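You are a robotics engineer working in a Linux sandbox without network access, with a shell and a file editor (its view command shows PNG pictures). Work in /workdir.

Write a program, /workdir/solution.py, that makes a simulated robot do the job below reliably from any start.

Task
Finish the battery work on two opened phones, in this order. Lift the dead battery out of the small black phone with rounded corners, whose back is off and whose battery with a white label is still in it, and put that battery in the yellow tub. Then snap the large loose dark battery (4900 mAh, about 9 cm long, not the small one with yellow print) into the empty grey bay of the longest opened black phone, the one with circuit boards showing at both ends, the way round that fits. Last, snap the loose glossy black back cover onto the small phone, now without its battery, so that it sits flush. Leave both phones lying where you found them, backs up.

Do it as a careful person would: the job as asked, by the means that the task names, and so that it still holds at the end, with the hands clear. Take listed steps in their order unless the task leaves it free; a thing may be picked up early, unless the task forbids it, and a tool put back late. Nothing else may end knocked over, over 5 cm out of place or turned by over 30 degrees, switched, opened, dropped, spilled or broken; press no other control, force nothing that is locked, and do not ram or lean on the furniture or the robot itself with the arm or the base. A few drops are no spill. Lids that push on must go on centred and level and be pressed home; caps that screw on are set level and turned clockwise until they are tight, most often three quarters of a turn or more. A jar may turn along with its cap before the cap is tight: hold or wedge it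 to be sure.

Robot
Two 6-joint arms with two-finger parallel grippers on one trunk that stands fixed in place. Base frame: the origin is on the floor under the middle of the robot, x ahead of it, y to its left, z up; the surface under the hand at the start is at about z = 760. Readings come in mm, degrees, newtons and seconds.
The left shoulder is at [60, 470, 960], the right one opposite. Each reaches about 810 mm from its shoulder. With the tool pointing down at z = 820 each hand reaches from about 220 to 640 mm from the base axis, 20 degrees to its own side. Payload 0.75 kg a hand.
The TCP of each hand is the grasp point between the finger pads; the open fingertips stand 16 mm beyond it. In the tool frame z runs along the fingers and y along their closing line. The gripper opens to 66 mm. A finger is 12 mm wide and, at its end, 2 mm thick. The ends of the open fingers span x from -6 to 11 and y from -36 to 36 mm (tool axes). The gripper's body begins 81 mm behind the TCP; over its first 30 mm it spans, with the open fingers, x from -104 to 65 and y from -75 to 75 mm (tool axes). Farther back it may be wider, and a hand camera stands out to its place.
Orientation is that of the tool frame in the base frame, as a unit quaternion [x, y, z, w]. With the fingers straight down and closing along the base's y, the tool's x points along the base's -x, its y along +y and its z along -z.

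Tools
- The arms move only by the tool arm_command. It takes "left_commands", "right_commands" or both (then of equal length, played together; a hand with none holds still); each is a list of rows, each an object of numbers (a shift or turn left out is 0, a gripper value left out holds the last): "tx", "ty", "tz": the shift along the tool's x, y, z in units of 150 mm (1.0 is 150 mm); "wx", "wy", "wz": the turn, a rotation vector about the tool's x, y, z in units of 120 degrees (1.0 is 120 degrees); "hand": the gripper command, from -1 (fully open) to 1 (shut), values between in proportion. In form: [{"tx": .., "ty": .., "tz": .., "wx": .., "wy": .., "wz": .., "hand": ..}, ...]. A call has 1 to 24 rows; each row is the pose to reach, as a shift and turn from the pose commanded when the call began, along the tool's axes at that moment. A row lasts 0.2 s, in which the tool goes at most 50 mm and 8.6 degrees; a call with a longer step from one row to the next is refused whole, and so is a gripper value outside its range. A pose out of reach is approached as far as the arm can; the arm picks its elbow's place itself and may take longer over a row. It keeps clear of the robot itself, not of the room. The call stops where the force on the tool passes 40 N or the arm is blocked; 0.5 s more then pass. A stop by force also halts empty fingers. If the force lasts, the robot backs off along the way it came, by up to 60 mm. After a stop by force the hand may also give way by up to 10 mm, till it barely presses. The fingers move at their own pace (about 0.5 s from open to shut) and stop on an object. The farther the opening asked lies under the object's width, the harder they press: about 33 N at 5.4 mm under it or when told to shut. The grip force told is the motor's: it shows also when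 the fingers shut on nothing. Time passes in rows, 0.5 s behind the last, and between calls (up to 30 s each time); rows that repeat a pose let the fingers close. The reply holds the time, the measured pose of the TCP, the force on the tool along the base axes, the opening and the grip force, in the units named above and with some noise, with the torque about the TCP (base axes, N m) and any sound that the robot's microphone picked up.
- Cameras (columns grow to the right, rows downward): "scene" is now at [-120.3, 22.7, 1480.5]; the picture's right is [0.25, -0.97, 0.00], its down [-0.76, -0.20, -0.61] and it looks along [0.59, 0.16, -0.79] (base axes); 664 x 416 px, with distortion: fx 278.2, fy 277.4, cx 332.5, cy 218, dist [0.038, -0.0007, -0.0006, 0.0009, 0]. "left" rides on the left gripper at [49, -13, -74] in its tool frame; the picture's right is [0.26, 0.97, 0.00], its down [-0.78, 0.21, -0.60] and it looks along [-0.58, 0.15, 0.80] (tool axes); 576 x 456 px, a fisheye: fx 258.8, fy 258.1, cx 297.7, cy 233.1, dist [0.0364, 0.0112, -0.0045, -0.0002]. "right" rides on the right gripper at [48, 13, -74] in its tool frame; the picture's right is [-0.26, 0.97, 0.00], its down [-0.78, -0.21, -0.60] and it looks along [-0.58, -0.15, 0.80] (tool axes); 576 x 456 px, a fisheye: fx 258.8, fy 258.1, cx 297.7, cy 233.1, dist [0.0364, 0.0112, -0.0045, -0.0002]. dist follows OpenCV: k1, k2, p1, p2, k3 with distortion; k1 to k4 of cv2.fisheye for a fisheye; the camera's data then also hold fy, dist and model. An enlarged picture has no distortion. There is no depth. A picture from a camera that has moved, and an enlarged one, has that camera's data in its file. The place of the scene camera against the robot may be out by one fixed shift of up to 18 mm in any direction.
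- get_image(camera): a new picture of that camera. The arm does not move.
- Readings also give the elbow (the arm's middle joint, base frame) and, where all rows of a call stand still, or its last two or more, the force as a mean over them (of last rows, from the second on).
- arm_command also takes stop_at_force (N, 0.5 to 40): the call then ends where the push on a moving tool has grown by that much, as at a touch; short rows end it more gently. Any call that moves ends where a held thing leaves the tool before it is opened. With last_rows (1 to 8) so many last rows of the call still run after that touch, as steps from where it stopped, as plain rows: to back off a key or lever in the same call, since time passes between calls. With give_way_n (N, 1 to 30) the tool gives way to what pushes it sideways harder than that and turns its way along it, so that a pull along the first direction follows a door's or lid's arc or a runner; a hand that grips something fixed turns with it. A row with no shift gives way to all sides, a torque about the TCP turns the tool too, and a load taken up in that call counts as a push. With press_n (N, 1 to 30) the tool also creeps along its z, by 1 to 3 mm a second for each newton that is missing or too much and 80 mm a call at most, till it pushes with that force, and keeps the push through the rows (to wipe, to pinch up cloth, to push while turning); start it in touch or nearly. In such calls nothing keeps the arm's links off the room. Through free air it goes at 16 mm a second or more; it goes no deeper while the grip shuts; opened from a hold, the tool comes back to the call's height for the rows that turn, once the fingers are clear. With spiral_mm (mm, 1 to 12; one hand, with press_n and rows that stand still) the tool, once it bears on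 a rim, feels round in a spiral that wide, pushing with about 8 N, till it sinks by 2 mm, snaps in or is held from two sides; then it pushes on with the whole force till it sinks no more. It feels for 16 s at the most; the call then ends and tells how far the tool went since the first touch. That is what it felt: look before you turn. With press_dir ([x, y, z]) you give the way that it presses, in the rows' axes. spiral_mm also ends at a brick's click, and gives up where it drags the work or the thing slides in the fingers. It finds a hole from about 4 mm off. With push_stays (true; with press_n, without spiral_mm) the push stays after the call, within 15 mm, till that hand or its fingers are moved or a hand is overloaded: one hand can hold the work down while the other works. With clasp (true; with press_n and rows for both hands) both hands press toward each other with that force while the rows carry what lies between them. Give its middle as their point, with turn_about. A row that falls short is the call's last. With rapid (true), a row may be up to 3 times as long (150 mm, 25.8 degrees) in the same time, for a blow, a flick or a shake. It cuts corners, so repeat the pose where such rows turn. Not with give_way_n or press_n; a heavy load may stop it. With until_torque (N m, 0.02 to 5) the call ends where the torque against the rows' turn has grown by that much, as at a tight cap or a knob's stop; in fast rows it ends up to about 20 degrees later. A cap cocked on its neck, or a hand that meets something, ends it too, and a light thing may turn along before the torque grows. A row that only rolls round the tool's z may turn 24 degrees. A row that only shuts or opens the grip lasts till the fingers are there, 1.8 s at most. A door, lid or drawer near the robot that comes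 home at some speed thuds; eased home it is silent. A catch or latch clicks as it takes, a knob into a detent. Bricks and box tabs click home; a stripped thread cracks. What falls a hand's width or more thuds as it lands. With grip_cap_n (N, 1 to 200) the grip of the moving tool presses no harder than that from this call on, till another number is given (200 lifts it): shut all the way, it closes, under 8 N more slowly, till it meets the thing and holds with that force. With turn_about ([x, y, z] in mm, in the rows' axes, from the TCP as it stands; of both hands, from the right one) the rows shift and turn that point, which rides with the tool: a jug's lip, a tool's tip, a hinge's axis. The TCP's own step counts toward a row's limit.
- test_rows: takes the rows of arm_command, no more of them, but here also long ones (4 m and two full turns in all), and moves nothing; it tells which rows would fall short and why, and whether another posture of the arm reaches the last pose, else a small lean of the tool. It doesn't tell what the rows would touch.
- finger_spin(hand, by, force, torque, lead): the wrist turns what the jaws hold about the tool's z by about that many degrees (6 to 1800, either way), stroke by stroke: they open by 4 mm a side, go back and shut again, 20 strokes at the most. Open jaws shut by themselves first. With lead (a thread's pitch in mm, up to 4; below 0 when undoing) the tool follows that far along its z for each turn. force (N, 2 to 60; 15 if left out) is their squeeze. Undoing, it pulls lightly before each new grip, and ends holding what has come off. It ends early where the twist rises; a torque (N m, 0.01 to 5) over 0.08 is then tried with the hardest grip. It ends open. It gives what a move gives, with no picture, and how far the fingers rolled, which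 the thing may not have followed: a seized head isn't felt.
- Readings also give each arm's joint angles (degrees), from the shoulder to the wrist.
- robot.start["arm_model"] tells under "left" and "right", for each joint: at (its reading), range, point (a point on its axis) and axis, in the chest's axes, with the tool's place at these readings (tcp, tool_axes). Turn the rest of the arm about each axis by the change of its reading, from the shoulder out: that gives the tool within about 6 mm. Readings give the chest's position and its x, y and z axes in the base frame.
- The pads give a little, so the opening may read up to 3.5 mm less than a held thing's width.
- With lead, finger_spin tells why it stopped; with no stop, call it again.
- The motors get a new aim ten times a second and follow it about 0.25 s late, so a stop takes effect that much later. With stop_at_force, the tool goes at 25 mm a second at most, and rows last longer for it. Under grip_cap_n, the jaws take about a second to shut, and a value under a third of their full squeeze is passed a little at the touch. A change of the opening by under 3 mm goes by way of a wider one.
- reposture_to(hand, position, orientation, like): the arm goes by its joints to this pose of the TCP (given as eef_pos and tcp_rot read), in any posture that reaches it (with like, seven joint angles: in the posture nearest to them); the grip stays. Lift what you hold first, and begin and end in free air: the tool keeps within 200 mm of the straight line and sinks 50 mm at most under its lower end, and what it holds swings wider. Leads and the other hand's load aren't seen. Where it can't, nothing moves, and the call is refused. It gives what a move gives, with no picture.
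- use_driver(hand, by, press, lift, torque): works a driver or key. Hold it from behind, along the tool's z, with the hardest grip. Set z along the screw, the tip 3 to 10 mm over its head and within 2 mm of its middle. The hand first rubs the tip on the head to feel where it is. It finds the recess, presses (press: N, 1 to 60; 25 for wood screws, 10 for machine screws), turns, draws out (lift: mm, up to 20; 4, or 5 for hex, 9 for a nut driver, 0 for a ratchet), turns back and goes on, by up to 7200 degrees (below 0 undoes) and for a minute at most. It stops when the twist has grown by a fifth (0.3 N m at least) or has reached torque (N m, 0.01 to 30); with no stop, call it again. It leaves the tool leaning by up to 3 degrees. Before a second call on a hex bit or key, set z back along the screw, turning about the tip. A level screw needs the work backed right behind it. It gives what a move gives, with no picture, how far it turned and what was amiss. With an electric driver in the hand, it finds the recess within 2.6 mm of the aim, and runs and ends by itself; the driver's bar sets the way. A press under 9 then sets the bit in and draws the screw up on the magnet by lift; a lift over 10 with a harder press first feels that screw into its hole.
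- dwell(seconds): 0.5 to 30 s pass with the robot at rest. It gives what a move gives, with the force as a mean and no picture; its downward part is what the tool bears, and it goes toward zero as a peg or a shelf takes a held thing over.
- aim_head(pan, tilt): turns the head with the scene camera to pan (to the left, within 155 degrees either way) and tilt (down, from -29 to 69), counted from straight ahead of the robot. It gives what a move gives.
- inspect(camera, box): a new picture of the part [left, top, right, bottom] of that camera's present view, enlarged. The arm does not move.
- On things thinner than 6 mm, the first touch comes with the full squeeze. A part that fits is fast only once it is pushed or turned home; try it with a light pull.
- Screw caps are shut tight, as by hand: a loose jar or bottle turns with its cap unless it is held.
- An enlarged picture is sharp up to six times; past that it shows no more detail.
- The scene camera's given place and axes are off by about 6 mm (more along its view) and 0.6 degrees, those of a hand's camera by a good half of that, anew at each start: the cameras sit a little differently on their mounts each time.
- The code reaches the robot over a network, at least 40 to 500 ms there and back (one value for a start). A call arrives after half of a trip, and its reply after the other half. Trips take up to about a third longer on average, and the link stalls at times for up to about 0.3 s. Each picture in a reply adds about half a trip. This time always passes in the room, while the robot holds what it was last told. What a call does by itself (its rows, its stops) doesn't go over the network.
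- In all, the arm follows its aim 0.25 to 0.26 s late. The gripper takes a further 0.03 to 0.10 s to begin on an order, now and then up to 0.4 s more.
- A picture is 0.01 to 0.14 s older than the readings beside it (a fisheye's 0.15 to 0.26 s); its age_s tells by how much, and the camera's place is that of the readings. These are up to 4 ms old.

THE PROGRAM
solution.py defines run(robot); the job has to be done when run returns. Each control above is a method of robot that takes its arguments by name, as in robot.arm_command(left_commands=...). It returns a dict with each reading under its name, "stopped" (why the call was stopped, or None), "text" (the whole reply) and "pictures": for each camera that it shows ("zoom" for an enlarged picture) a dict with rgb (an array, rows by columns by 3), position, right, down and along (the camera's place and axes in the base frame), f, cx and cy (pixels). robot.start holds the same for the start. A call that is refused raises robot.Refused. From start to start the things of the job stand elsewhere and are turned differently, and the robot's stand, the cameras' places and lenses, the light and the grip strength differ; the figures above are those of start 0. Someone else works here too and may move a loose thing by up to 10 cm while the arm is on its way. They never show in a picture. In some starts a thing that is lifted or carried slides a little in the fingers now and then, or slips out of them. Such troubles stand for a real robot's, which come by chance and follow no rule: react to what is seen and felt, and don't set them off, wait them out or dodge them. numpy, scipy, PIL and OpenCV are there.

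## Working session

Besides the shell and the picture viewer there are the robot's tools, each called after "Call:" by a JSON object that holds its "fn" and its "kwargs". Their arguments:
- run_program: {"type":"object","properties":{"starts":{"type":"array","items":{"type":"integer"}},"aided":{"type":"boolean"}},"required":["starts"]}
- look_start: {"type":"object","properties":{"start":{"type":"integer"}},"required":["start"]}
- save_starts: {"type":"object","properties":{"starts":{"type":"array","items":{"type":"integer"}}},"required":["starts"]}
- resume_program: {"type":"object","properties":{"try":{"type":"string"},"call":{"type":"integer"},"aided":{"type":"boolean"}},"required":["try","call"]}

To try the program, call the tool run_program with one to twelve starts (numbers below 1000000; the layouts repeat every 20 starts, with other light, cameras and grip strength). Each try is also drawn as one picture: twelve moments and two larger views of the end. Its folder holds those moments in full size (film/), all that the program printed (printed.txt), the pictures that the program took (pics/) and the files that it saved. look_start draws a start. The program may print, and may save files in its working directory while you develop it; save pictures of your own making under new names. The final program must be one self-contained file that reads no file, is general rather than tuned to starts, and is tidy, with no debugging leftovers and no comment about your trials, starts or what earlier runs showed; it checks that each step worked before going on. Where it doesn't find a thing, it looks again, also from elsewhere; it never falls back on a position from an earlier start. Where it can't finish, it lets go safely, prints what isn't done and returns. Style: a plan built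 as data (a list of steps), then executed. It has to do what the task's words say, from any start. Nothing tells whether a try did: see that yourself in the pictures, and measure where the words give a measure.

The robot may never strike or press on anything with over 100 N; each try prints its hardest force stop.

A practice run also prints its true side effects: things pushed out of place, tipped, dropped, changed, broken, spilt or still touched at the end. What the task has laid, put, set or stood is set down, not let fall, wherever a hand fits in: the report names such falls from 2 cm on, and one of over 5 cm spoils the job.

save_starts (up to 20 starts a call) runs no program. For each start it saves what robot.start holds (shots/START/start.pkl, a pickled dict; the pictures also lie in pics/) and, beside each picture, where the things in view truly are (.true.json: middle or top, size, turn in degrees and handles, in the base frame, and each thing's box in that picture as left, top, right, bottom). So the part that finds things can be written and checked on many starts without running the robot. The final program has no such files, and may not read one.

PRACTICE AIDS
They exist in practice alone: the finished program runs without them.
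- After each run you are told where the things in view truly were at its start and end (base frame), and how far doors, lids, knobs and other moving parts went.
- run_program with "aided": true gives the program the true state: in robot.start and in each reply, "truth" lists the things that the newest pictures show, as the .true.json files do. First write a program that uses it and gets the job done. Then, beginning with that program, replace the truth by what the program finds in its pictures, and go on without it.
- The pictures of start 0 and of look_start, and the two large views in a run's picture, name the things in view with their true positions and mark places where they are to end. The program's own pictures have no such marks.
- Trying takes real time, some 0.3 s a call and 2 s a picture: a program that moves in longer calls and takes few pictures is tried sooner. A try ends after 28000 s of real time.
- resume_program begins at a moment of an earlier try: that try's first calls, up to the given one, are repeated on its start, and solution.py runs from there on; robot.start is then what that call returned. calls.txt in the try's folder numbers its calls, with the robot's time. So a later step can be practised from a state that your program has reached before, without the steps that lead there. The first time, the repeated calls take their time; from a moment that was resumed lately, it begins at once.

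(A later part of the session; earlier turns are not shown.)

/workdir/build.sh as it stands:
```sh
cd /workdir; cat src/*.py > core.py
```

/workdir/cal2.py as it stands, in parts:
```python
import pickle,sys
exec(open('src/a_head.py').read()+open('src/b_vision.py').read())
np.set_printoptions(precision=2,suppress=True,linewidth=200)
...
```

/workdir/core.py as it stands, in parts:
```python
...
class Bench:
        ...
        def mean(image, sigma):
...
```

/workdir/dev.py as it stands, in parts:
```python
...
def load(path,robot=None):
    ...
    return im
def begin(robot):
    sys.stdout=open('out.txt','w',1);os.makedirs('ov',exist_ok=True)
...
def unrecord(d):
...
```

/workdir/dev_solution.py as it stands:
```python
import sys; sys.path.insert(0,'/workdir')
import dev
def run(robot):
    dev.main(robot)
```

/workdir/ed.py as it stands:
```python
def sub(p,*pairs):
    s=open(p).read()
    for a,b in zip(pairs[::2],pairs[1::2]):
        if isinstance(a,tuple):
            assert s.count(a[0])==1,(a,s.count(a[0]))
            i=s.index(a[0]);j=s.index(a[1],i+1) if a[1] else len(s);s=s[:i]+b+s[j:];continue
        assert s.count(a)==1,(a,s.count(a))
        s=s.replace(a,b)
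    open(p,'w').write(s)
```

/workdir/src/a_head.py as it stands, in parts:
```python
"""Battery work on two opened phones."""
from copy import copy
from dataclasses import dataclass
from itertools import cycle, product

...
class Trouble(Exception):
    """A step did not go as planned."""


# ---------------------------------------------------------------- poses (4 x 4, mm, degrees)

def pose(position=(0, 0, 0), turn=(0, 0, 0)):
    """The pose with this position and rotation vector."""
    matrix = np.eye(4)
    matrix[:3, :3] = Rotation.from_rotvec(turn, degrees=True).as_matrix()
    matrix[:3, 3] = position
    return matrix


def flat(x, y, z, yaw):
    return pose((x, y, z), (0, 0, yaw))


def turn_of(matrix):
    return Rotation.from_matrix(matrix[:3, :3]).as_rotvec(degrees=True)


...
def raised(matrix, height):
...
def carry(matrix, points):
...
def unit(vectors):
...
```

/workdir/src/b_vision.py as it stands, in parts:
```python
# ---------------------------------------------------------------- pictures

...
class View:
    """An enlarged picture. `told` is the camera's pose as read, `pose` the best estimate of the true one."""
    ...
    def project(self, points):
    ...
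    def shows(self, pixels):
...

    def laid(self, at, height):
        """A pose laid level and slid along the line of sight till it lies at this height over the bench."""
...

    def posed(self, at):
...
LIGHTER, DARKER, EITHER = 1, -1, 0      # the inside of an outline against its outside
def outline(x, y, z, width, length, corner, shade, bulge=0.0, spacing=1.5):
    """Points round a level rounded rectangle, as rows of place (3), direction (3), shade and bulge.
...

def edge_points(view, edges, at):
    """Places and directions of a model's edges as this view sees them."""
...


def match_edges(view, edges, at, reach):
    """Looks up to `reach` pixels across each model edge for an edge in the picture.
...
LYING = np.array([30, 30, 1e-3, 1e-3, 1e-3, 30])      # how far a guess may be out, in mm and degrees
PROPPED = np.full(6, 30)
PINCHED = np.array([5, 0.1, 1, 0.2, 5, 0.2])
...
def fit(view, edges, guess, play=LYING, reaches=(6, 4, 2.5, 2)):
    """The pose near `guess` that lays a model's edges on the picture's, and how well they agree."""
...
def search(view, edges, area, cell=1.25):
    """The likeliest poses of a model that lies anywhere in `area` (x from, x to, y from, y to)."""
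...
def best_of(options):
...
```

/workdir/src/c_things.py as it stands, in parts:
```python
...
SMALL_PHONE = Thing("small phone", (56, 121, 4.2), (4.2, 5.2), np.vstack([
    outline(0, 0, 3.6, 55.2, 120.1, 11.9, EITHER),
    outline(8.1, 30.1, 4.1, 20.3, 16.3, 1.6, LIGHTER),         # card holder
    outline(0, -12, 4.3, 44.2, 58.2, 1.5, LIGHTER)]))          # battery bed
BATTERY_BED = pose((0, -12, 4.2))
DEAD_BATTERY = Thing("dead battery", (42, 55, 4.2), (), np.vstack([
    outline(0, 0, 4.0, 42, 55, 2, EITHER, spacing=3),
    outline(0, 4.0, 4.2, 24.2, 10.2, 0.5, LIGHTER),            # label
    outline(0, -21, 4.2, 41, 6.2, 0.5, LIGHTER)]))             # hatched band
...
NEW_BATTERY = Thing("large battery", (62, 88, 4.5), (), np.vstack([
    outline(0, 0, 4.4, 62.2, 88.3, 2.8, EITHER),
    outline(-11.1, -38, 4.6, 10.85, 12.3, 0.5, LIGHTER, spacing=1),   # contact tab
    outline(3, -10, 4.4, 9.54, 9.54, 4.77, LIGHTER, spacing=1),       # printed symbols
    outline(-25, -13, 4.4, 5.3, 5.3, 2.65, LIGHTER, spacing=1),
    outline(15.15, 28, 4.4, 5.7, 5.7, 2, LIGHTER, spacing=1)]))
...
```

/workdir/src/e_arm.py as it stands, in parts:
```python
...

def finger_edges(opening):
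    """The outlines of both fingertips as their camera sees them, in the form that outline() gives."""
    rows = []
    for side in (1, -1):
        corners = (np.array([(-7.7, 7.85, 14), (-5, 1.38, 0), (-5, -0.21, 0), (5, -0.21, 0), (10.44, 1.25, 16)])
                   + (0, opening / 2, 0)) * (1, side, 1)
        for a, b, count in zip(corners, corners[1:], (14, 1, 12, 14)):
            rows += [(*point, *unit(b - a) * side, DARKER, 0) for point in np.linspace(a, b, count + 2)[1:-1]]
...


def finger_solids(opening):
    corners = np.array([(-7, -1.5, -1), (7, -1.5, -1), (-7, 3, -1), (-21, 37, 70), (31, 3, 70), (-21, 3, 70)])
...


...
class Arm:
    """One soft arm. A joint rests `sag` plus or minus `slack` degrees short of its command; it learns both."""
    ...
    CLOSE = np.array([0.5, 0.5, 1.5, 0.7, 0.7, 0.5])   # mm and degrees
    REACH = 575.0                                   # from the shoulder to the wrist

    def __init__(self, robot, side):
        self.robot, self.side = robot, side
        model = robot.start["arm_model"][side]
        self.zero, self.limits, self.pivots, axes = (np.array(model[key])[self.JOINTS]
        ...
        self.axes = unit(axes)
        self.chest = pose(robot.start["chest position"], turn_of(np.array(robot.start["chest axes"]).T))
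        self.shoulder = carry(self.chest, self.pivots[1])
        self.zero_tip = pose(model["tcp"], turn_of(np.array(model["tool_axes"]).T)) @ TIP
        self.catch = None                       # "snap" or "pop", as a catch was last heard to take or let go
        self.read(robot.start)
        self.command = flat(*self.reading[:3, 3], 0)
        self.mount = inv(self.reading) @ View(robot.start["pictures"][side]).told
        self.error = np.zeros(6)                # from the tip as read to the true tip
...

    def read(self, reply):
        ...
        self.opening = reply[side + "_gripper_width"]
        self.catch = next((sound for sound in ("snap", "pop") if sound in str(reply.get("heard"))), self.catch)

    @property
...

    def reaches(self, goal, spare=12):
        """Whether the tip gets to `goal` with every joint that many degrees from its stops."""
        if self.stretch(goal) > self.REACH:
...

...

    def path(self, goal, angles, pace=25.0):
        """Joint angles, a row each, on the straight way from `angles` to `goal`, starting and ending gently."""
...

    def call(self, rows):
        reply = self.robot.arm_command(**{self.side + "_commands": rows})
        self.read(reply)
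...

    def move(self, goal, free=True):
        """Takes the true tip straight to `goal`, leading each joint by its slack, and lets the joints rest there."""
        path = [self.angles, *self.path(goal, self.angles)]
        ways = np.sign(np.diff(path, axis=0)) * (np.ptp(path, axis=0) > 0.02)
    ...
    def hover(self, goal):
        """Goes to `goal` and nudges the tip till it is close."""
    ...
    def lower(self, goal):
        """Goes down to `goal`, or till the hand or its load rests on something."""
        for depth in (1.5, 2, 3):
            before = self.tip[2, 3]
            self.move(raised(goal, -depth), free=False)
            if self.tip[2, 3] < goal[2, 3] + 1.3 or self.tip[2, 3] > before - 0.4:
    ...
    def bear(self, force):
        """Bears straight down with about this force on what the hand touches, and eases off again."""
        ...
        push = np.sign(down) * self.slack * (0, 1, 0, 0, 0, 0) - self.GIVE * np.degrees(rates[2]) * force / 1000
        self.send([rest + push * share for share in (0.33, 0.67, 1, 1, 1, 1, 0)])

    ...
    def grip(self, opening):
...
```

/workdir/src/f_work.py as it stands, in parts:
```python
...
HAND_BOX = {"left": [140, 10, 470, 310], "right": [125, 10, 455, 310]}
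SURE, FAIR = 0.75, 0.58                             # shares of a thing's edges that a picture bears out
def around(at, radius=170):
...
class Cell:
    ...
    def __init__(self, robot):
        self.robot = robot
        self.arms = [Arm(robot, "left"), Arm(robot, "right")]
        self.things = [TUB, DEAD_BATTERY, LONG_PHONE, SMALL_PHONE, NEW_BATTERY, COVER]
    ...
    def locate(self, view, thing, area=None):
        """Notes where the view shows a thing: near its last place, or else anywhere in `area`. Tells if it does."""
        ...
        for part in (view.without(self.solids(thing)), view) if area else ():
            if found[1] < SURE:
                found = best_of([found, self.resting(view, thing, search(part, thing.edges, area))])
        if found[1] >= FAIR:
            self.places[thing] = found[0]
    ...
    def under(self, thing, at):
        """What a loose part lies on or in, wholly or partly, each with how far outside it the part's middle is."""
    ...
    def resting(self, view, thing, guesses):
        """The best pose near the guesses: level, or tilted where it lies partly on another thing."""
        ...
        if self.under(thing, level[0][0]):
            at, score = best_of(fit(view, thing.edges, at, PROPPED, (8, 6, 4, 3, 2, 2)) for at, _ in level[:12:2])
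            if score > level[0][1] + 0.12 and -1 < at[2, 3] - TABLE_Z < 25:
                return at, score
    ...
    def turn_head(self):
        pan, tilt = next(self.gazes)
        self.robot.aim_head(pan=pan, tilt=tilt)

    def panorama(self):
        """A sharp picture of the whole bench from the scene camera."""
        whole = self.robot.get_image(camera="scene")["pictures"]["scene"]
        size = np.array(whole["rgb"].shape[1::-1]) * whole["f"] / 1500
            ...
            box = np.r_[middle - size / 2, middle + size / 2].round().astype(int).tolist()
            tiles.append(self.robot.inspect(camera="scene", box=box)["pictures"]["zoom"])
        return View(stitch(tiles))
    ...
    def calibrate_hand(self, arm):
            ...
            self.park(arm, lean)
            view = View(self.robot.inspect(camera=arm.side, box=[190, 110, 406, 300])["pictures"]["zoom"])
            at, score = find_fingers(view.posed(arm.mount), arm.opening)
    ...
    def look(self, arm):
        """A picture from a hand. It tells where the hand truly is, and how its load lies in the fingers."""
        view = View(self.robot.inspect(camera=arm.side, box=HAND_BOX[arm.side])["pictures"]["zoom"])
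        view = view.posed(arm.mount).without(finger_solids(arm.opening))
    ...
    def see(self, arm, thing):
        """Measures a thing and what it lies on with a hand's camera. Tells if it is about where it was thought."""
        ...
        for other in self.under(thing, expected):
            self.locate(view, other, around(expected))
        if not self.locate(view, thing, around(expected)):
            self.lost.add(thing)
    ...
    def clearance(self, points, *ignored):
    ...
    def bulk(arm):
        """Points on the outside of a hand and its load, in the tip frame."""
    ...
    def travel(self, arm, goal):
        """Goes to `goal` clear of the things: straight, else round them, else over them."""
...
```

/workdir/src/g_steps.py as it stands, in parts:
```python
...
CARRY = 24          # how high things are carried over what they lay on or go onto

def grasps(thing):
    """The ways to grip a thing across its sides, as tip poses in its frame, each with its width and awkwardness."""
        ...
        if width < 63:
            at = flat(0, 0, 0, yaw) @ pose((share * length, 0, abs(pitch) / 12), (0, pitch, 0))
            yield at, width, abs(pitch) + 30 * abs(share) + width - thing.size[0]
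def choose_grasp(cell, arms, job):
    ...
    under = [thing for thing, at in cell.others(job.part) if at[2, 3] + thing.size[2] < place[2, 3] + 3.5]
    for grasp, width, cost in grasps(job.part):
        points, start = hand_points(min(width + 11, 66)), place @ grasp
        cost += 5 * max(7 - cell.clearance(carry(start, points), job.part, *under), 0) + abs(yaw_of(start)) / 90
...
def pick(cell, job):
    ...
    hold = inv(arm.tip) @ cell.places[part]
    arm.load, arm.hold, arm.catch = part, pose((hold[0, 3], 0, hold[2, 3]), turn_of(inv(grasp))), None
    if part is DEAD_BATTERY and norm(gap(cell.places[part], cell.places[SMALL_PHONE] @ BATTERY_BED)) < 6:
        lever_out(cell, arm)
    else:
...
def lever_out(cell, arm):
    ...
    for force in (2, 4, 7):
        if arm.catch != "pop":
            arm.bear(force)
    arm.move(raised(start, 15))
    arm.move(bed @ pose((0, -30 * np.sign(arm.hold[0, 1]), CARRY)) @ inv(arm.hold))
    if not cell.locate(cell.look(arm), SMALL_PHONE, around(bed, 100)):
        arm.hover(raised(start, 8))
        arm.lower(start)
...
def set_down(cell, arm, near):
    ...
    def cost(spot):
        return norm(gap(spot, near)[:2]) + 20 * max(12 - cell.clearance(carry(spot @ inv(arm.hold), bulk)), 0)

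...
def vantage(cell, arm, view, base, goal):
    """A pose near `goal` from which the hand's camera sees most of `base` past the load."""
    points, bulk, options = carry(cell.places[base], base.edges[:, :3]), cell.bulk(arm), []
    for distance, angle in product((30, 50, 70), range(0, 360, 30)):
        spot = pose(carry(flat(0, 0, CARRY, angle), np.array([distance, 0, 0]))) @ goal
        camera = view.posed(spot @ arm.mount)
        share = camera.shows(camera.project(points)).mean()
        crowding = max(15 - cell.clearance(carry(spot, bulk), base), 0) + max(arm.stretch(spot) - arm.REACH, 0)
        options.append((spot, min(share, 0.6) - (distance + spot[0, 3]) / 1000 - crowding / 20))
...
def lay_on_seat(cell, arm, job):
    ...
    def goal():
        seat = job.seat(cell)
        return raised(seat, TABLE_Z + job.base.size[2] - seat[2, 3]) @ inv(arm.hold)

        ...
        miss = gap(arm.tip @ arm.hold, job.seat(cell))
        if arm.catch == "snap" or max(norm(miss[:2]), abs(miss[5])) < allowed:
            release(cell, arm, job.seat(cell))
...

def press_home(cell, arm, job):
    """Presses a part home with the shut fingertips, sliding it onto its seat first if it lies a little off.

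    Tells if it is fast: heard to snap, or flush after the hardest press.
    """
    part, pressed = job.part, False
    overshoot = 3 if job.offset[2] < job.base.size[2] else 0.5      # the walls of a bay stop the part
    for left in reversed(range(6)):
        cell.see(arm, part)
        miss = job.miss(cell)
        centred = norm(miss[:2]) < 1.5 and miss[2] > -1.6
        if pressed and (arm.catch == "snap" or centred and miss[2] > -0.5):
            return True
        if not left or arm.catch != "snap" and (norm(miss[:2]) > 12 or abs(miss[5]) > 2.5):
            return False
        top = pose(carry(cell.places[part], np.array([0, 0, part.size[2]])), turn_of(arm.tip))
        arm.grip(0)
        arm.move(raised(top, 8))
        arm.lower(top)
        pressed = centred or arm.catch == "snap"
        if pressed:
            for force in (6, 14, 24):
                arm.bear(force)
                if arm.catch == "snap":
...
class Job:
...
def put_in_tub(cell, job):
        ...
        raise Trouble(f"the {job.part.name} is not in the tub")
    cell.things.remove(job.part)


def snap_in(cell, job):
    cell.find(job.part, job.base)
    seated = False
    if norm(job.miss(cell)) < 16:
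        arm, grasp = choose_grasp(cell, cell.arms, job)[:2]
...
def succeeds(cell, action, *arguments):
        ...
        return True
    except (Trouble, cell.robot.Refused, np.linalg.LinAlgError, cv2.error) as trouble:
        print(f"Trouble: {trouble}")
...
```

View /workdir/v/m.jpg

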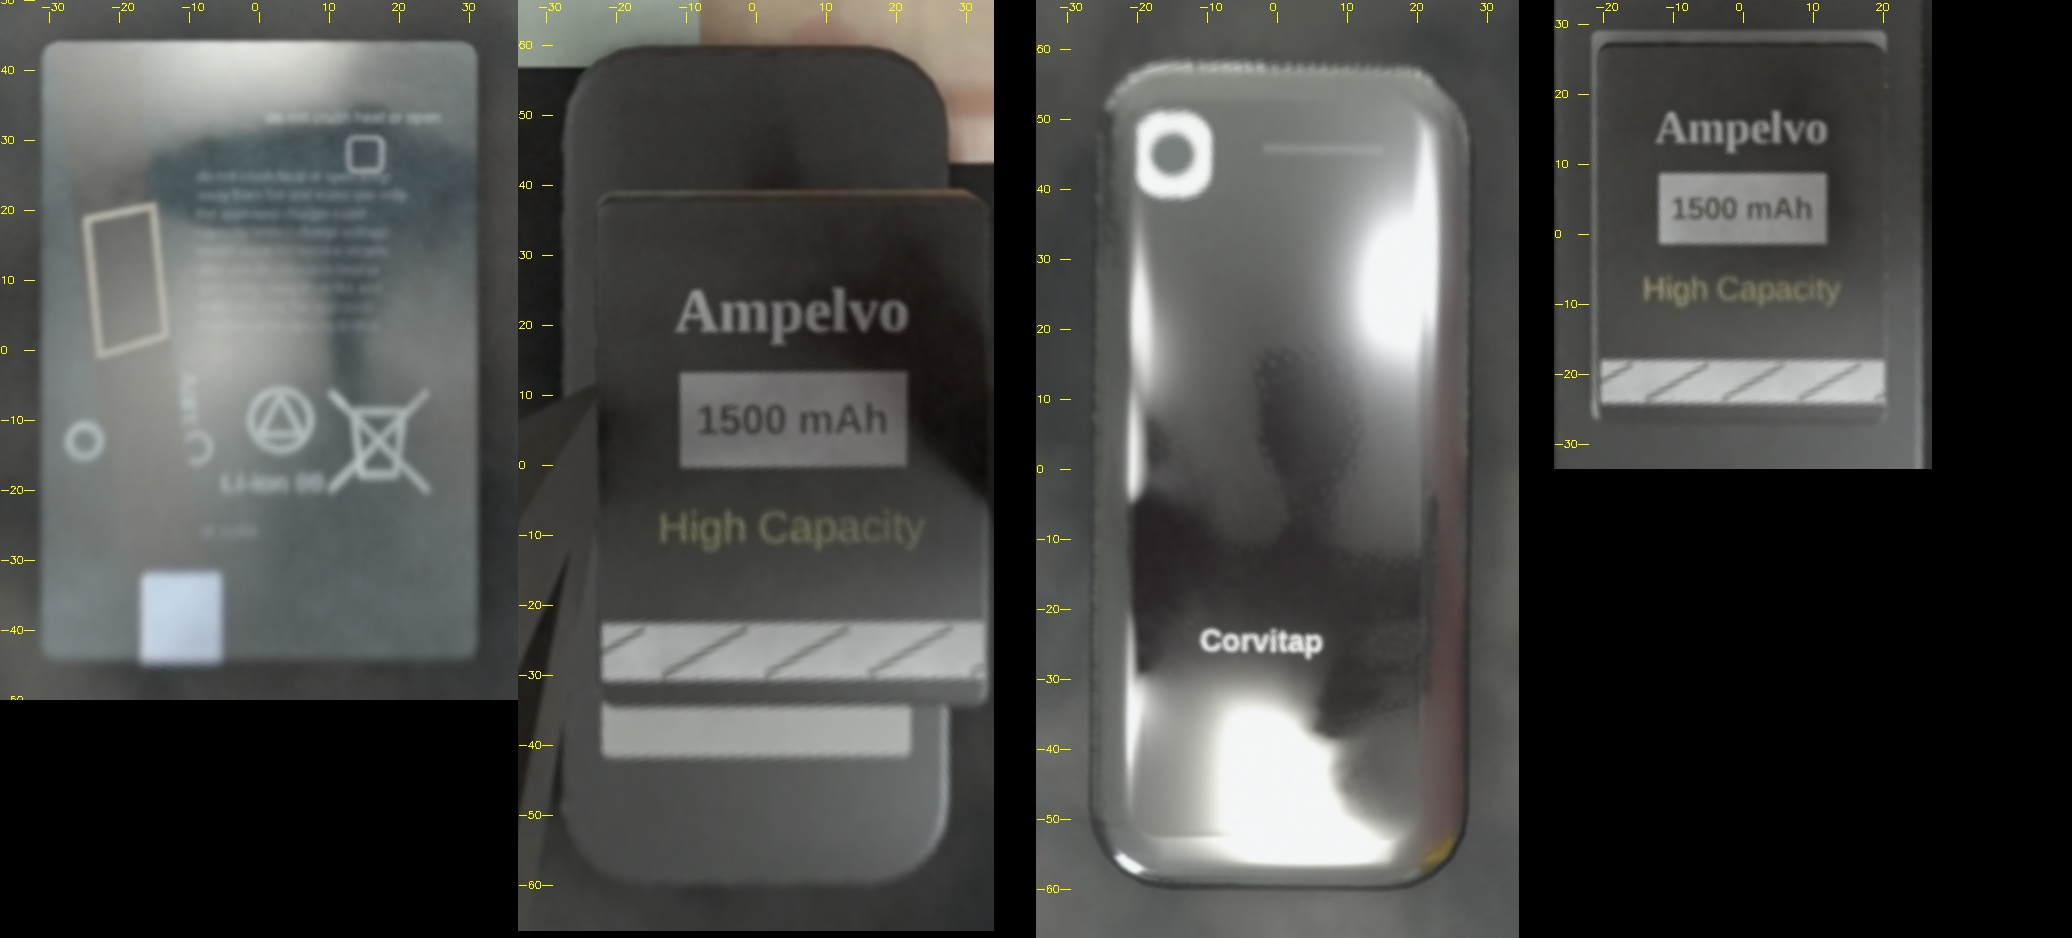

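```bash
cd /workdir && cp -r src src_v36 && cat > e1.py <<'E'
from ed import sub
sub('src/a_head.py',
'from copy import copy\n','import re\nfrom copy import copy\n',
'''    """A step did not go as planned."""
''','''    """A step did not go as planned."""


class Link:
    """The robot's controls. `catch` tells if one was last heard to take ("snap") or to let go ("pop")."""

    def __init__(self, robot):
        self.robot, self.start, self.catch = robot, robot.start, None

    def call(self, control, **arguments):
        try:
            reply = getattr(self.robot, control)(**arguments)
        except self.robot.Refused as refusal:
            raise Trouble(refusal) from refusal
        self.catch = [self.catch, *re.findall("snap|pop", str(reply.get("heard")))][-1]
        return reply

    def picture(self, camera, box):
        return self.call("inspect", camera=camera, box=box)["pictures"]["zoom"]
''')
sub('src/b_vision.py',
'''    def laid(self, at, height):''','''    def share(self, edges, at):
        """The share of a model's edges that is in view."""
        return self.shows(self.project(carry(at, edges[:, :3]))).mean()

    def laid(self, at, height):''',
'''def edge_points(view''','''def lines(corners, shade, spacing=1.0):
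    """Points along straight edges that run counterclockwise from corner to corner, in the same form."""
    return np.array([(*point, *unit(b - a), shade, 0) for a, b in pairwise(np.array(corners))
                     for point in np.linspace(a, b, int(norm(b - a) / spacing) + 2)[1:-1]])


def edge_points(view''')
sub('src/a_head.py','import cycle, product','import cycle, pairwise, product')
sub('src/c_things.py',
'    outline(0, 0, 4.4, 62.2, 88.3, 2.8, EITHER),\n','''    outline(0, 0, 4.4, 62.2, 88.3, 2.8, EITHER, spacing=2),
    lines([(-25.5, 19.4, 4.4), (-23.4, -1.6, 4.4), (-12.5, 1.6, 4.4), (-14.5, 21.6, 4.4)], LIGHTER),    # printed frame
''','BATTERY_BED = pose((0, -12, 4.2))\n','')
sub('src/e_arm.py',
('def finger_edges','def finger_solids'),'''def finger_edges(opening):
    """The outlines of both fingertips as their camera sees them."""
    corners = np.array([(-7.7, 7.85, 14), (-5, 1.38, 0), (-5, -0.21, 0), (5, -0.21, 0), (10.44, 1.25, 16)])
    return np.vstack([lines((corners[::side] + (0, opening / 2, 0)) * (1, side, 1), DARKER) for side in (1, -1)])


''',
'''    def __init__(self, robot, side):
        self.robot, self.side = robot, side
        model = robot.start["arm_model"][side]''','''    def __init__(self, link, side):
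        self.link, self.side = link, side
        start = link.start
        model = start["arm_model"][side]''',
'pose(robot.start["chest position"], turn_of(np.array(robot.start["chest axes"]).T))','pose(start["chest position"], turn_of(np.array(start["chest axes"]).T))',
'''        self.catch = None                       # "snap" or "pop", as a catch was last heard to take or let go
        self.read(robot.start)''','        self.read(start)',
'View(robot.start["pictures"][side])','View(start["pictures"][side])',
'''        self.catch = next((sound for sound in ("snap", "pop") if sound in str(reply.get("heard"))), self.catch)
''','',
'''    REACH = 575.0 ''','''    SPARE = np.array([4, 4, 4, 4, 4, 12])           # degrees to keep from each joint's stops
    REACH = 575.0 ''',
'''    def reaches(self, goal, spare=12):
        """Whether the tip gets to `goal` with every joint that many degrees from its stops."""''','''    def reaches(self, goal, spare=SPARE):''',
'''        reply = self.robot.arm_command(**{self.side + "_commands": rows})''','''        reply = self.link.call("arm_command", **{self.side + "_commands": rows})''',
'def path(self, goal, angles, pace=25.0):','def path(self, goal, angles, pace=25):',
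'''    def move(self, goal, free=True):''','''    def move(self, goal, free=True, pace=25):''',
'*self.path(goal, self.angles)]','*self.path(goal, self.angles, pace)]',
'''        """Goes down to `goal`, or till the hand or its load rests on something."""''','''        """Goes slowly down to `goal`, or till the hand or its load rests on something."""''',
'self.move(raised(goal, -depth), free=False)','self.move(raised(goal, -depth), free=False, pace=1.5)',
'for share in (0.33, 0.67, 1, 1, 1, 1, 0)]','for share in (0.2, 0.4, 0.6, 0.8, 1, 1, 1, 1, 0)]')
sub('src/f_work.py',
'''        self.robot = robot
        self.arms = [Arm(robot, "left"), Arm(robot, "right")]''','''        self.link = Link(robot)
        self.arms = [Arm(self.link, "left"), Arm(self.link, "right")]''',
'''            if found[1] < SURE:
                found = best_of([found, self.resting(view, thing, search(part, thing.edges, area))])
''','''            if found[1] < SURE:     # a find elsewhere counts for less, the more so if it is partly hidden
                at, score = self.resting(view, thing, search(part, thing.edges, area))
                found = best_of([found, (at, score * (0.6 + 0.28 * view.share(thing.edges, at)))])
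''',
'''            at, score = best_of(fit(view, thing.edges, at, PROPPED, (8, 6, 4, 3, 2, 2)) for at, _ in level[:12:2])
''','''            starts = [guesses[0]] + [at for at, _ in level[:12:2]]
            at, score = best_of(fit(view, thing.edges, at, PROPPED, (8, 6, 4, 3, 2, 2)) for at in starts)
''',
'self.robot.aim_head(pan=pan, tilt=tilt)','self.link.call("aim_head", pan=pan, tilt=tilt)',
'self.robot.get_image(camera="scene")','self.link.call("get_image", camera="scene")',
'self.robot.inspect(camera="scene", box=box)["pictures"]["zoom"]','self.link.picture("scene", box)',
'self.robot.inspect(camera=arm.side, box=[190, 110, 406, 300])["pictures"]["zoom"]','self.link.picture(arm.side, [190, 110, 406, 300])',
'self.robot.inspect(camera=arm.side, box=HAND_BOX[arm.side])["pictures"]["zoom"]','self.link.picture(arm.side, HAND_BOX[arm.side])',
'''            self.locate(view, other, around(expected))
''','''            self.locate(view, other, around(expected) if other.size[0] > thing.size[0] else None)
''')
sub('src/g_steps.py',
'''    for grasp, width, cost in grasps(job.part):
''','''    overhangs = any(base.size[0] < job.part.size[0] for base in cell.under(job.part, place))
    for grasp, width, cost in grasps(job.part, 2.5 if overhangs else 0):
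''',
'def grasps(thing):','def grasps(thing, height):',
'pose((share * length, 0, abs(pitch) / 12)','pose((share * length, 0, height + abs(pitch) / 12)',
('    arm.load, arm.hold, arm.catch = part','        lever_out(cell, arm)'),'''    arm.load, arm.hold = part, pose((hold[0, 3], 0, hold[2, 3]), turn_of(inv(grasp)))
    if part is DEAD_BATTERY and cell.link.catch != "pop":
''',
'        if arm.catch != "pop":\n','        if cell.link.catch != "pop":\n',
('''    arm.move(raised(start, 15))''','''        arm.hover(raised(start, 8))'''),'''    arm.move(raised(start, CARRY))
    if cell.link.catch != "pop" and not cell.locate(cell.look(arm), SMALL_PHONE):
''',
'cell.clearance(carry(spot @ inv(arm.hold), bulk)), 0)','cell.clearance(carry(spot @ inv(arm.hold), bulk), *cell.lost), 0)',
'''    points, bulk, options = carry(cell.places[base], base.edges[:, :3]), cell.bulk(arm), []''','''    bulk, options = cell.bulk(arm), []''',
'''        camera = view.posed(spot @ arm.mount)
        share = camera.shows(camera.project(points)).mean()
''','''        share = view.posed(spot @ arm.mount).share(base.edges, cell.places[base])
''',
'TABLE_Z + job.base.size[2] - seat[2, 3]','TABLE_Z + max(job.base.floors) - seat[2, 3]',
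'if arm.catch == "snap" or max(','if cell.link.catch == "snap" or max(',
('def press_home','# ------'),'''def press_home(cell, arm, job):
    """Presses a part with the shut fingertips till it snaps, sliding it onto its seat first if it lies a little off."""
    overshoot = 3 if job.offset[2] < job.base.size[2] else 0.5      # the walls of a bay stop the part
    for _ in range(5):
        cell.see(arm, job.part)
        miss = job.miss(cell)
        if cell.link.catch == "snap" or norm(miss[:2]) > 12 or abs(miss[5]) > 2.5:
            return
        top = pose(carry(cell.places[job.part], np.array([0, 0, job.part.size[2]])), turn_of(arm.tip))
        arm.grip(0)
        arm.move(raised(top, 8))
        arm.lower(top)
        if norm(miss[:2]) < 1.5 and miss[2] > -1.6:
            for force in (9, 16, 24):
                if cell.link.catch != "snap":
                    arm.bear(force)
        elif cell.link.catch != "snap":
            arm.move(pose((*(miss[:2] + unit(miss[:2]) * overshoot), -4)) @ arm.tip, free=False)
        arm.move(raised(top, 26))
        arm.grip(66)


''',
('    seated = False\n','    cell.things.remove(job.part)\n\n\ndef make_plan'),'''    if cell.link.catch != "snap" and norm(job.miss(cell)) < 16:
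        arm, grasp = choose_grasp(cell, cell.arms, job)[:2]
        arm.grip(66)
        cell.travel(arm, raised(cell.places[job.part] @ grasp, 105))
        cell.see(arm, job.part)
        cell.travel(arm, raised(cell.places[job.part] @ grasp, 28))
        press_home(cell, arm, job)
    if cell.link.catch != "snap":
        arm = pick(cell, job)
        lay_on_seat(cell, arm, job)
        press_home(cell, arm, job)
    heard, cell.link.catch = cell.link.catch, None
    if heard != "snap" or norm(job.miss(cell)) > 16:
        raise Trouble(f"the {job.part.name} did not snap in")
''',
'(Trouble, cell.robot.Refused, np.linalg','(Trouble, np.linalg')
sub('dev.py','def begin(robot):','''Cell.robot=Arm.robot=property(lambda s:s.link.robot)
def begin(robot):''')
E
python3 e1.py && sh build.sh && python3 -c "import sys;print(sys.version)" && cat > t5.py <<'E'
from dev import *
# residuals of the new frame edges, and scores
rs=[]
for s in range(6):
    V=pickle.load(open(f'runs/036_start{s}/views.pkl','rb'))
    o=[]
    for d in V:
        if d['thing']=='large battery':
            v=unrecord(d); at,sc=fit(v,NEW_BATTERY.edges,d['at'],PINCHED if d['kind']=='hold' else LYING); o.append(round(float(sc),2))
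            p,g,m,w,seen=match_edges(v,NEW_BATTERY.edges,d['at'],3)
            if sc>.9: rs.append(np.where(w>.5,m/norm(g[:,:2],axis=1),np.nan))
    print(s,o)
n0=len(outline(0, 0, 4.4, 62.2, 88.3, 2.8, EITHER, spacing=2))
print(np.nanmedian(rs,0)[n0:n0+52].round(2))
E
python3 t5.py 2>&1 | tail -9
```

```text
3.13.15 (main, Aug  5 2026, 12:25:43) [GCC 15.3.0]
0 [0.99, 0.93, 0.92, 0.92, 0.91, 0.9, 0.84, 0.86, 0.92]
1 [1.0, 0.98, 0.93, 0.93, 0.98, 0.98, 0.57, 0.99, 0.97, 0.9, 0.92, 0.9, 0.88, 0.85, 0.89, 0.89]
2 [1.0, 0.93, 0.88, 0.9, 0.89, 0.9, 0.75, 0.86, 0.84]
3 [1.0, 1.0, 0.91, 0.92, 0.99, 0.95, 0.4, 0.99, 0.96, 0.69, 0.83, 0.9, 0.85, 0.9, 0.78, 0.9, 0.9]
4 [1.0, 0.96, 0.8, 0.78, 0.77, 0.73, 0.76, 0.86, 0.88]
5 [1.0, 0.91, 0.9, 0.89, 0.86, 0.83, 0.77, 0.84, 0.81, 0.9, 0.86]
[-0.19 -0.15 -0.15 -0.13 -0.14 -0.14 -0.14 -0.14 -0.13 -0.13 -0.14 -0.13 -0.14 -0.13 -0.14 -0.14 -0.13 -0.15 -0.15 -0.16 -0.17 -0.22 -0.2  -0.2  -0.2  -0.21 -0.21 -0.21 -0.21 -0.22 -0.23 -0.27 -0.36 -0.33 -0.34 -0.33
 -0.32 -0.33 -0.34 -0.33 -0.33 -0.34 -0.32 -0.34 -0.35 -0.35 -0.34 -0.34 -0.36 -0.37 -0.37 -0.42]
```

```bash
cd /workdir && python3 - <<'E'
from ed import sub
sub('src/c_things.py','[(-25.5, 19.4, 4.4), (-23.4, -1.6, 4.4), (-12.5, 1.6, 4.4), (-14.5, 21.6, 4.4)]','[(-25.4, 19.4, 4.4), (-23.3, -1.4, 4.4), (-12.8, 1.7, 4.4), (-14.8, 21.4, 4.4)]')
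E
sh build.sh; cp dev_solution.py solution.py
```

```text
(no output)
```

Call:
{"fn": "run_program", "kwargs": {"starts": [25,6,8,10,11,14], "aided": true}}

```text
start 25: the program ran to its end; ended at 230 s after 123 calls; force stops 0; side effects: none; picture: runs/040_start25/film.png
truly, at the start (base frame, mm): black smartphone middle [410.0, 50.0, 762.0], turned -90.0 degrees; old phone battery middle [398.0, 50.0, 766.0], turned -90.0 degrees; yellow dead cell tub middle [370.0, -90.0, 790.0], turned -90.0 degrees; opened smartphone middle [398.0, -337.0, 764.0], turned 95.0 degrees; black back cover middle [270.0, 70.0, 763.0], turned 0.0 degrees; steel screw tray middle [525.0, 120.0, 766.0], turned -86.0 degrees; large phone battery middle [260.0, -250.0, 762.0], turned 0.0 degrees; red socket switch middle [550.0, 303.0, 798.0], turned to -12.0 degrees (shut -12.0, open 12.0); white phone frame middle [577.0, -320.0, 764.0], turned -63.0 degrees; white tablet middle [639.0, -125.0, 773.0], turned -95.0 degrees; black tablet middle [652.0, -135.0, 764.0], turned -93.0 degrees
truly, at the end (base frame, mm): black smartphone middle [410.0, 52.0, 762.0], turned -90.0 degrees; old phone battery middle [367.0, -107.0, 764.0], turned -89.0 degrees; yellow dead cell tub middle [370.0, -90.0, 790.0], turned -90.0 degrees; opened smartphone middle [398.0, -337.0, 764.0], turned 95.0 degrees; large phone battery middle [409.0, -338.0, 765.0], turned 95.0 degrees; red socket switch middle [550.0, 303.0, 798.0], turned to -12.0 degrees (shut -12.0, open 12.0); white phone frame middle [577.0, -320.0, 764.0], turned -63.0 degrees; main circuit board middle [590.0, -469.0, 761.0], turned -91.0 degrees; toothbrush middle [630.0, -500.0, 768.0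], turned 86.0 degrees
truly, parts that move: red socket switch turns from -12 (shut) to 12 (open) degrees: -12 at the start, -12 to -12 on the way, -12 at the end

start 6: the program ran to its end; ended at 228 s after 122 calls; force stops 0; side effects: none; picture: runs/040_start6/film.png
truly, at the start (base frame, mm): black smartphone middle [460.0, 150.0, 762.0], turned -90.0 degrees; old phone battery middle [448.0, 150.0, 766.0], turned -90.0 degrees; yellow dead cell tub middle [420.0, 10.0, 790.0], turned -90.0 degrees; opened smartphone middle [439.0, -262.0, 764.0], turned -124.0 degrees; large phone battery middle [310.0, -150.0, 762.0], turned 0.0 degrees; black back cover middle [320.0, 170.0, 763.0], turned 0.0 degrees; steel screw tray middle [575.0, 220.0, 766.0], turned -86.0 degrees
truly, at the end (base frame, mm): black smartphone middle [462.0, 150.0, 762.0], turned -89.0 degrees; old phone battery middle [413.0, 5.0, 764.0], turned -90.0 degrees; yellow dead cell tub middle [420.0, 10.0, 790.0], turned -90.0 degrees; opened smartphone middle [440.0, -262.0, 764.0], turned -124.0 degrees; large phone battery middle [432.0, -254.0, 765.0], turned -124.0 degrees; red socket switch middle [600.0, 403.0, 798.0], turned to -12.0 degrees (shut -12.0, open 12.0); black back cover middle [462.0, 150.0, 767.0], turned -90.0 degrees; steel screw tray middle [575.0, 220.0, 766.0], turned -86.0 degrees; main circuit board middle [641.0, -368.0, 761.0], turned -91.0 degrees
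truly, parts that move: red socket switch turns from -12 (shut) to 12 (open) degrees: -12 at the start, -12 to -12 on the way, -12 at the end

start 8: the program ran to its end; ended at 254 s after 146 calls; force stops 0; side effects: none; picture: runs/040_start8/film.png
truly, at the start (base frame, mm): black smartphone middle [410.0, 100.0, 762.0], turned -90.0 degrees; old phone battery middle [398.0, 100.0, 766.0], turned -90.0 degrees; yellow dead cell tub middle [370.0, -40.0, 790.0], turned -90.0 degrees; opened smartphone middle [343.0, -314.0, 764.0], turned -67.0 degrees; black back cover middle [270.0, 120.0, 763.0], turned 0.0 degrees; steel screw tray middle [525.0, 170.0, 766.0], turned -86.0 degrees; large phone battery middle [260.0, -200.0, 762.0], turned 0.0 degrees; red socket switch middle [550.0, 353.0, 798.0], turned to -12.0 degrees (shut -12.0, open 12.0); white tablet middle [639.0, -75.0, 773.0], turned -95.0 degrees; black tablet middle [652.0, -85.0, 764.0], turned -93.0 degrees; white phone frame middle [577.0, -270.0, 764.0], turned -63.0 degrees
truly, at the end (base frame, mm): black smartphone middle [409.0, 100.0, 762.0], turned -90.0 degrees; old phone battery middle [367.0, -62.0, 764.0], turned -86.0 degrees; yellow dead cell tub middle [370.0, -40.0, 790.0], turned -90.0 degrees; opened smartphone middle [274.0, -323.0, 764.0], turned -68.0 degrees; large phone battery middle [263.0, -325.0, 765.0], turned -68.0 degrees; red socket switch middle [550.0, 353.0, 798.0], turned to -12.0 degrees (shut -12.0, open 12.0); main circuit board middle [590.0, -419.0, 761.0], turned -91.0 degrees; white phone frame middle [577.0, -270.0, 764.0], turned -63.0 degrees; toothbrush middle [630.0, -450.0, 768.0], turned 86.0 degrees;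 steel screw tray middle [525.0, 170.0, 766.0], turned -86.0 degrees; black back cover middle [410.0, 100.0, 768.0], turned -90.0 degrees; charging port board middle [659.0, -467.0, 761.0], turned -112.0 degrees
truly, parts that move: red socket switch turns from -12 (shut) to 12 (open) degrees: -12 at the start, -12 to -12 on the way, -12 at the end

start 10: the program ran to its end; ended at 253 s after 133 calls; force stops 0; side effects: none; picture: runs/040_start10/film.png
truly, at the start (base frame, mm): black smartphone middle [460.0, 150.0, 762.0], turned -90.0 degrees; old phone battery middle [448.0, 150.0, 766.0], turned -90.0 degrees; yellow dead cell tub middle [420.0, 10.0, 790.0], turned -90.0 degrees; opened smartphone middle [446.0, -228.0, 764.0], turned -16.0 degrees; large phone battery middle [310.0, -150.0, 762.0], turned 0.0 degrees; black back cover middle [320.0, 170.0, 763.0], turned 0.0 degrees; white phone frame middle [627.0, -219.0, 764.0], turned -63.0 degrees; white tablet middle [689.0, -24.0, 773.0], turned -95.0 degrees; black tablet middle [702.0, -34.0, 764.0], turned -93.0 degrees
truly, at the end (base frame, mm): black smartphone middle [463.0, 151.0, 762.0], turned -92.0 degrees; old phone battery middle [418.0, 5.0, 764.0], turned -90.0 degrees; yellow dead cell tub middle [420.0, 10.0, 790.0], turned -90.0 degrees; opened smartphone middle [446.0, -228.0, 764.0], turned -16.0 degrees; large phone battery middle [441.0, -238.0, 765.0], turned -16.0 degrees; red socket switch middle [600.0, 403.0, 798.0], turned to -12.0 degrees (shut -12.0, open 12.0); black back cover middle [463.0, 151.0, 768.0], turned -91.0 degrees; steel screw tray middle [575.0, 220.0, 766.0], turned -86.0 degrees; main circuit board middle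 [641.0, -368.0, 761.0], turned -91.0 degrees
truly, parts that move: red socket switch turns from -12 (shut) to 12 (open) degrees: -12 at the start, -12 to -12 on the way, -12 at the end

start 11: the program ran to its end; ended at 560 s after 237 calls; force stops 0; side effects: none; picture: runs/040_start11/film.png
truly, at the start (base frame, mm): black smartphone middle [410.0, 100.0, 762.0], turned -90.0 degrees; old phone battery middle [398.0, 100.0, 766.0], turned -90.0 degrees; yellow dead cell tub middle [370.0, -40.0, 790.0], turned -90.0 degrees; opened smartphone middle [405.0, -259.0, 764.0], turned -38.0 degrees; black back cover middle [270.0, 120.0, 763.0], turned 0.0 degrees; large phone battery middle [260.0, -200.0, 762.0], turned 0.0 degrees; steel screw tray middle [525.0, 170.0, 766.0], turned -86.0 degrees
truly, at the end (base frame, mm): black smartphone middle [410.0, 99.0, 762.0], turned -90.0 degrees; old phone battery middle [367.0, -49.0, 764.0], turned -89.0 degrees; yellow dead cell tub middle [370.0, -40.0, 790.0], turned -90.0 degrees; opened smartphone middle [405.0, -259.0, 764.0], turned -38.0 degrees; red socket switch middle [550.0, 353.0, 798.0], turned to -12.0 degrees (shut -12.0, open 12.0); large phone battery middle [260.0, -200.0, 762.0], turned 0.0 degrees; black back cover middle [270.0, 120.0, 763.0], turned 0.0 degrees; main circuit board middle [591.0, -418.0, 761.0], turned -91.0 degrees; steel screw tray middle [525.0, 170.0, 766.0], turned -86.0 degrees; white phone frame middle [577.0, -269.0, 764.0], turned -63.0 degrees; toothbrush middle [630.0, -450.0, 768.0], turned 86.0 degrees; charging port board middle [659.0, -467.0, 761.0], turned -112.0 degrees
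truly, parts that move: red socket switch turns from -12 (shut) to 12 (open) degrees: -12 at the start, -12 to -12 on the way, -12 at the end; purple screwdriver swivel cap turns from 0 (shut) to 360 (open) degrees: 0.1 at the start, 0.1 to 0.1 on the way, 0.1 at the end; silver screwdriver swivel cap turns from 0 (shut) to 360 (open) degrees: -0 at the start, -0 to -0 on the way, -0 at the end; side power key slides from 0 (shut) to 0 (open) mm: -0 at the start, -0 to -0 on the way, -0 at the end

start 14: the program ran to its end; ended at 233 s after 118 calls; force stops 0; side effects: none; picture: runs/040_start14/film.png
truly, at the start (base frame, mm): black smartphone middle [460.0, 100.0, 762.0], turned -90.0 degrees; old phone battery middle [448.0, 100.0, 766.0], turned -90.0 degrees; yellow dead cell tub middle [420.0, -40.0, 790.0], turned -90.0 degrees; opened smartphone middle [445.0, -202.0, 764.0], turned 107.0 degrees; black back cover middle [320.0, 120.0, 763.0], turned 0.0 degrees; large phone battery middle [310.0, -200.0, 762.0], turned 0.0 degrees; steel screw tray middle [575.0, 170.0, 766.0], turned -86.0 degrees; red socket switch middle [600.0, 353.0, 798.0], turned to -12.0 degrees (shut -12.0, open 12.0); white phone frame middle [627.0, -269.0, 764.0], turned -63.0 degrees
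truly, at the end (base frame, mm): black smartphone middle [458.0, 102.0, 762.0], turned -90.0 degrees; old phone battery middle [421.0, -55.0, 764.0], turned -89.0 degrees; yellow dead cell tub middle [420.0, -40.0, 790.0], turned -90.0 degrees; opened smartphone middle [445.0, -203.0, 764.0], turned 107.0 degrees; large phone battery middle [456.0, -201.0, 765.0], turned 107.0 degrees; red socket switch middle [600.0, 353.0, 798.0], turned to -12.0 degrees (shut -12.0, open 12.0); black back cover middle [458.0, 102.0, 767.0], turned -90.0 degrees; main circuit board middle [641.0, -418.0, 761.0], turned -91.0 degrees; white phone frame middle [627.0, -269.0, 764.0], turned -63.0 degrees; steel screw tray middle [575.0, 170.0, 766.0], turned -86.0 degrees
truly, parts that move: red socket switch turns from -12 (shut) to 12 (open) degrees: -12 at the start, -12 to -12 on the way, -12 at the end
```

```bash
cd /workdir; python3 rep.py 040; python3 snaps.py 040 | cut -c1-220
```

```text
040_start10 DONE | 26'pop' | DONE | 79'snap' | DONE | 128'snap' | DONE | END calls 133 cpu 26.600747055
040_start11 DONE | 24'pop' | STOP31 | Trouble: stopped in row 4 (left hand): the held thing left the tool; the commanded pose is now the measured on | MOVED S dead [89.0, -441.7, 19.2, 89.4] 0.68 | NF H dead 0.62/1.0 | Trouble: the dead battery does not show where it was | NF S dead 0.57/1.0 | NF H dead 0.33/1.0 | NF H dead 0.68/0.36 | NF H dead 0.51/1.0 | NF H dead 0.55/0.62 | NF H dead 0.38/1.0 | NF H dead 0.53/0.94 | NF H dead 0.46/1.0 | NF H dead 0.59/1.0 | NF H dead 0.47/1.0 | MOVED H dead [107.6, 222.9, -19.2, -151.4] 0.61 | NF H dead 0.47/1.0 | Trouble: the dead battery does not show where it was | NF S dead 0.55/1.0 | NF H dead 0.28/0.92 | NF H dead 0.68/0.44 | NF H dead 0.55/1.0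 | NF H dead 0.54/0.62 | NF H dead 0.39/1.0 | NF H dead 0.54/0.77 | NF H dead 0.5/1.0 | NF H dead 0.6/0.9 | NF H dead 0.5/1.0 | low H dead 0.66 | NF H dead 0.52/1.0 | Trouble: the dead battery does not show where it was | NF S dead 0.54/1.0 | NF H dead 0.29/0.92 | NF H dead 0.64/0.75 | NF H dead 0.56/1.0 | NF H dead 0.55/0.61 | NF H dead 0.41/1.0 | NF H dead 0.55/0.95 | NF H dead 0.6/0.75 | NF H dead 0.61/0.89 | NF H dead 0.49/1.0 | low H dead 0.63 | NF H dead 0.51/1.0 | Trouble: the dead battery does not show where it was | NF S dead 0.54/1.0 | NF H dead 0.38/0.59 | NF H dead 0.63/0.75 | NF H dead 0.53/1.0 | NF H dead 0.53/0.64 | NF H dead 0.4/1.0 | NF H dead 0.53/0.94 | NF H dead 0.53/1.0 | NF H dead 0.63/0.9 | NF H dead 0.51/0.99 | NF H dead 0.59/0.99 | Trouble: the dead battery does not show where it was | NF S dead 0.55/1.0 | NF H dead 0.29/0.85 | NF H dead 0.61/0.67 | NF H dead 0.53/1.0 | NF H dead 0.55/0.6 | NF H dead 0.38/1.0 | NF H dead 0.53/0.93 | NF H dead 0.46/1.0 | NF H dead 0.62/0.9 | NF H dead 0.47/0.92 | NF H dead 0.52/1.0 | Trouble: the dead battery does not show where it was | NF S dead 0.55/1.0 | NF H dead 0.49/0.69 | NF H dead 0.64/0.75 | NF H dead 0.53/1.0 | NF H dead 0.65/0.91 | NF H dead 0.37/1.0 | NF H dead 0.53/0.99 | NF H dead 0.49/0.99 | NF H dead 0.59/1.0 | NF H dead 0.47/1.0 | low H dead 0.62 | NF H dead 0.5/1.0 | Trouble: the dead battery does not show where it was | Not done: lift the dead battery out and put it in the tub; snap the large battery into the long phone; snap th | END calls 237 cpu 132.902077586
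040_start14 DONE | 23'pop' | DONE | 70'snap' | DONE | low H back 0.61 | 113'snap' | DONE | END calls 118 cpu 27.208529225
040_start25 DONE | 28'pop' | DONE | 78'snap' | DONE | 118'snap' | DONE | END calls 123 cpu 28.192335181
040_start6 DONE | 25'pop' | DONE | 77'snap' | DONE | 117'snap' | DONE | END calls 122 cpu 27.870083867
040_start8 DONE | 24'pop' | STOP31 | Trouble: stopped in row 12 (left hand): the held thing left the tool; the commanded pose is now the measured o | NF S dead 0.59/1.0 | MOVED H dead [0.7, -14.1, 2.0, 3.9] 0.98 | DONE | STOP63 | Trouble: stopped in row 8 (right hand): the held thing left the tool; the commanded pose is now the measured o | MOVED S long [-68.3, -8.5, -0.0, -0.8] 0.73 | low H long 0.66 | 102'snap' | DONE | 140'snap' | DONE | END calls 146 cpu 38.380965291
040_start10 |  78 t148.8 move right miss [ 0.2 -0.1 1.6 0.2 -0.2 -0. ] F [ |  79 bear 9 [ 4 | large ['765.0'] ['[763.0, 767.0]']
040_start10 |  127 bear 9 [4 |  128 bear 16 [ | back ['768.0'] ['[765.0, 771.0]']
040_start14 |  69 t136.0 move right miss [-0.1 0.2 0.9 0. 0. -0. ] F [-8.1 |  70 t139.4 move right miss [ 0.5 0.6 1.3 0.3 -0.2 -0. ] F [-6.3, -3.9, -2.4] w 0.0 {'free' | large ['765.0'] ['[763.0, 767.0]']
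040_start14 |  112 t218.1 move left miss [ 0.4 -1.5 2.3 -0.3 -0.2 -0. ] F  |  113 bear 9 [4 | back ['767.0'] ['[764.0, 770.0]']
040_start25 |  77 t143.4 move right miss [ 1.1 1.1 0.4 -0. -0.2 0.1] F [-1 |  78 t146.7 move right miss [ 0.5 0.5 0.9 0. -0.1 -0.1] F [-5.1, -2.3, -2.7] w 0.0 {'free': | large ['765.0'] ['[763.0, 767.0]']
040_start25 |  117 t215.5 move left miss [ 0.5 -1. 2.4 -0.1 -0.1 0. ] F [1 |  118 bear 9 [4 | back ['767.0'] ['[764.0, 770.0]']
040_start6 |  76 t143.1 move right miss [-1.2 -0.2 -0.6 -0.1 0.1 -0. ] F  |  77 t146.2 move right miss [ 0.6 -0.2 1.1 0. -0.1 0.1] F [5.7, 3.0, 1.0] w 0.0 {'free': Fa | large ['765.0'] ['[763.0, 767.0]']
040_start6 |  116 t214.5 move left miss [ 1. 0. 2.1 -0.2 -0.3 -0.1] F [-7 |  117 bear 9 [4 | back ['767.0'] ['[764.0, 770.0]']
040_start8 |  101 t168.8 move right miss [ 0.3 -0.1 0.6 -0.1 0.1 -0.1] F  |  102 t172.2 move right miss [ 0.8 0.7 0.7 0.1 -0.1 -0.1] F [-4.4, -4.1, 4.0] w 0.0 {'free' | large ['765.0'] ['[763.0, 767.0]']
040_start8 |  139 t237.5 move left miss [ 0.3 -0.8 1.3 -0.2 -0.2 -0.2] F  |  140 t240.7 move left miss [ 0.6 0.1 3.2 -0.1 0. 0.2] F [-10.3, 10.6, -0.7] w 0.0 {'free': | back ['768.0'] ['[765.0, 771.0]']
```

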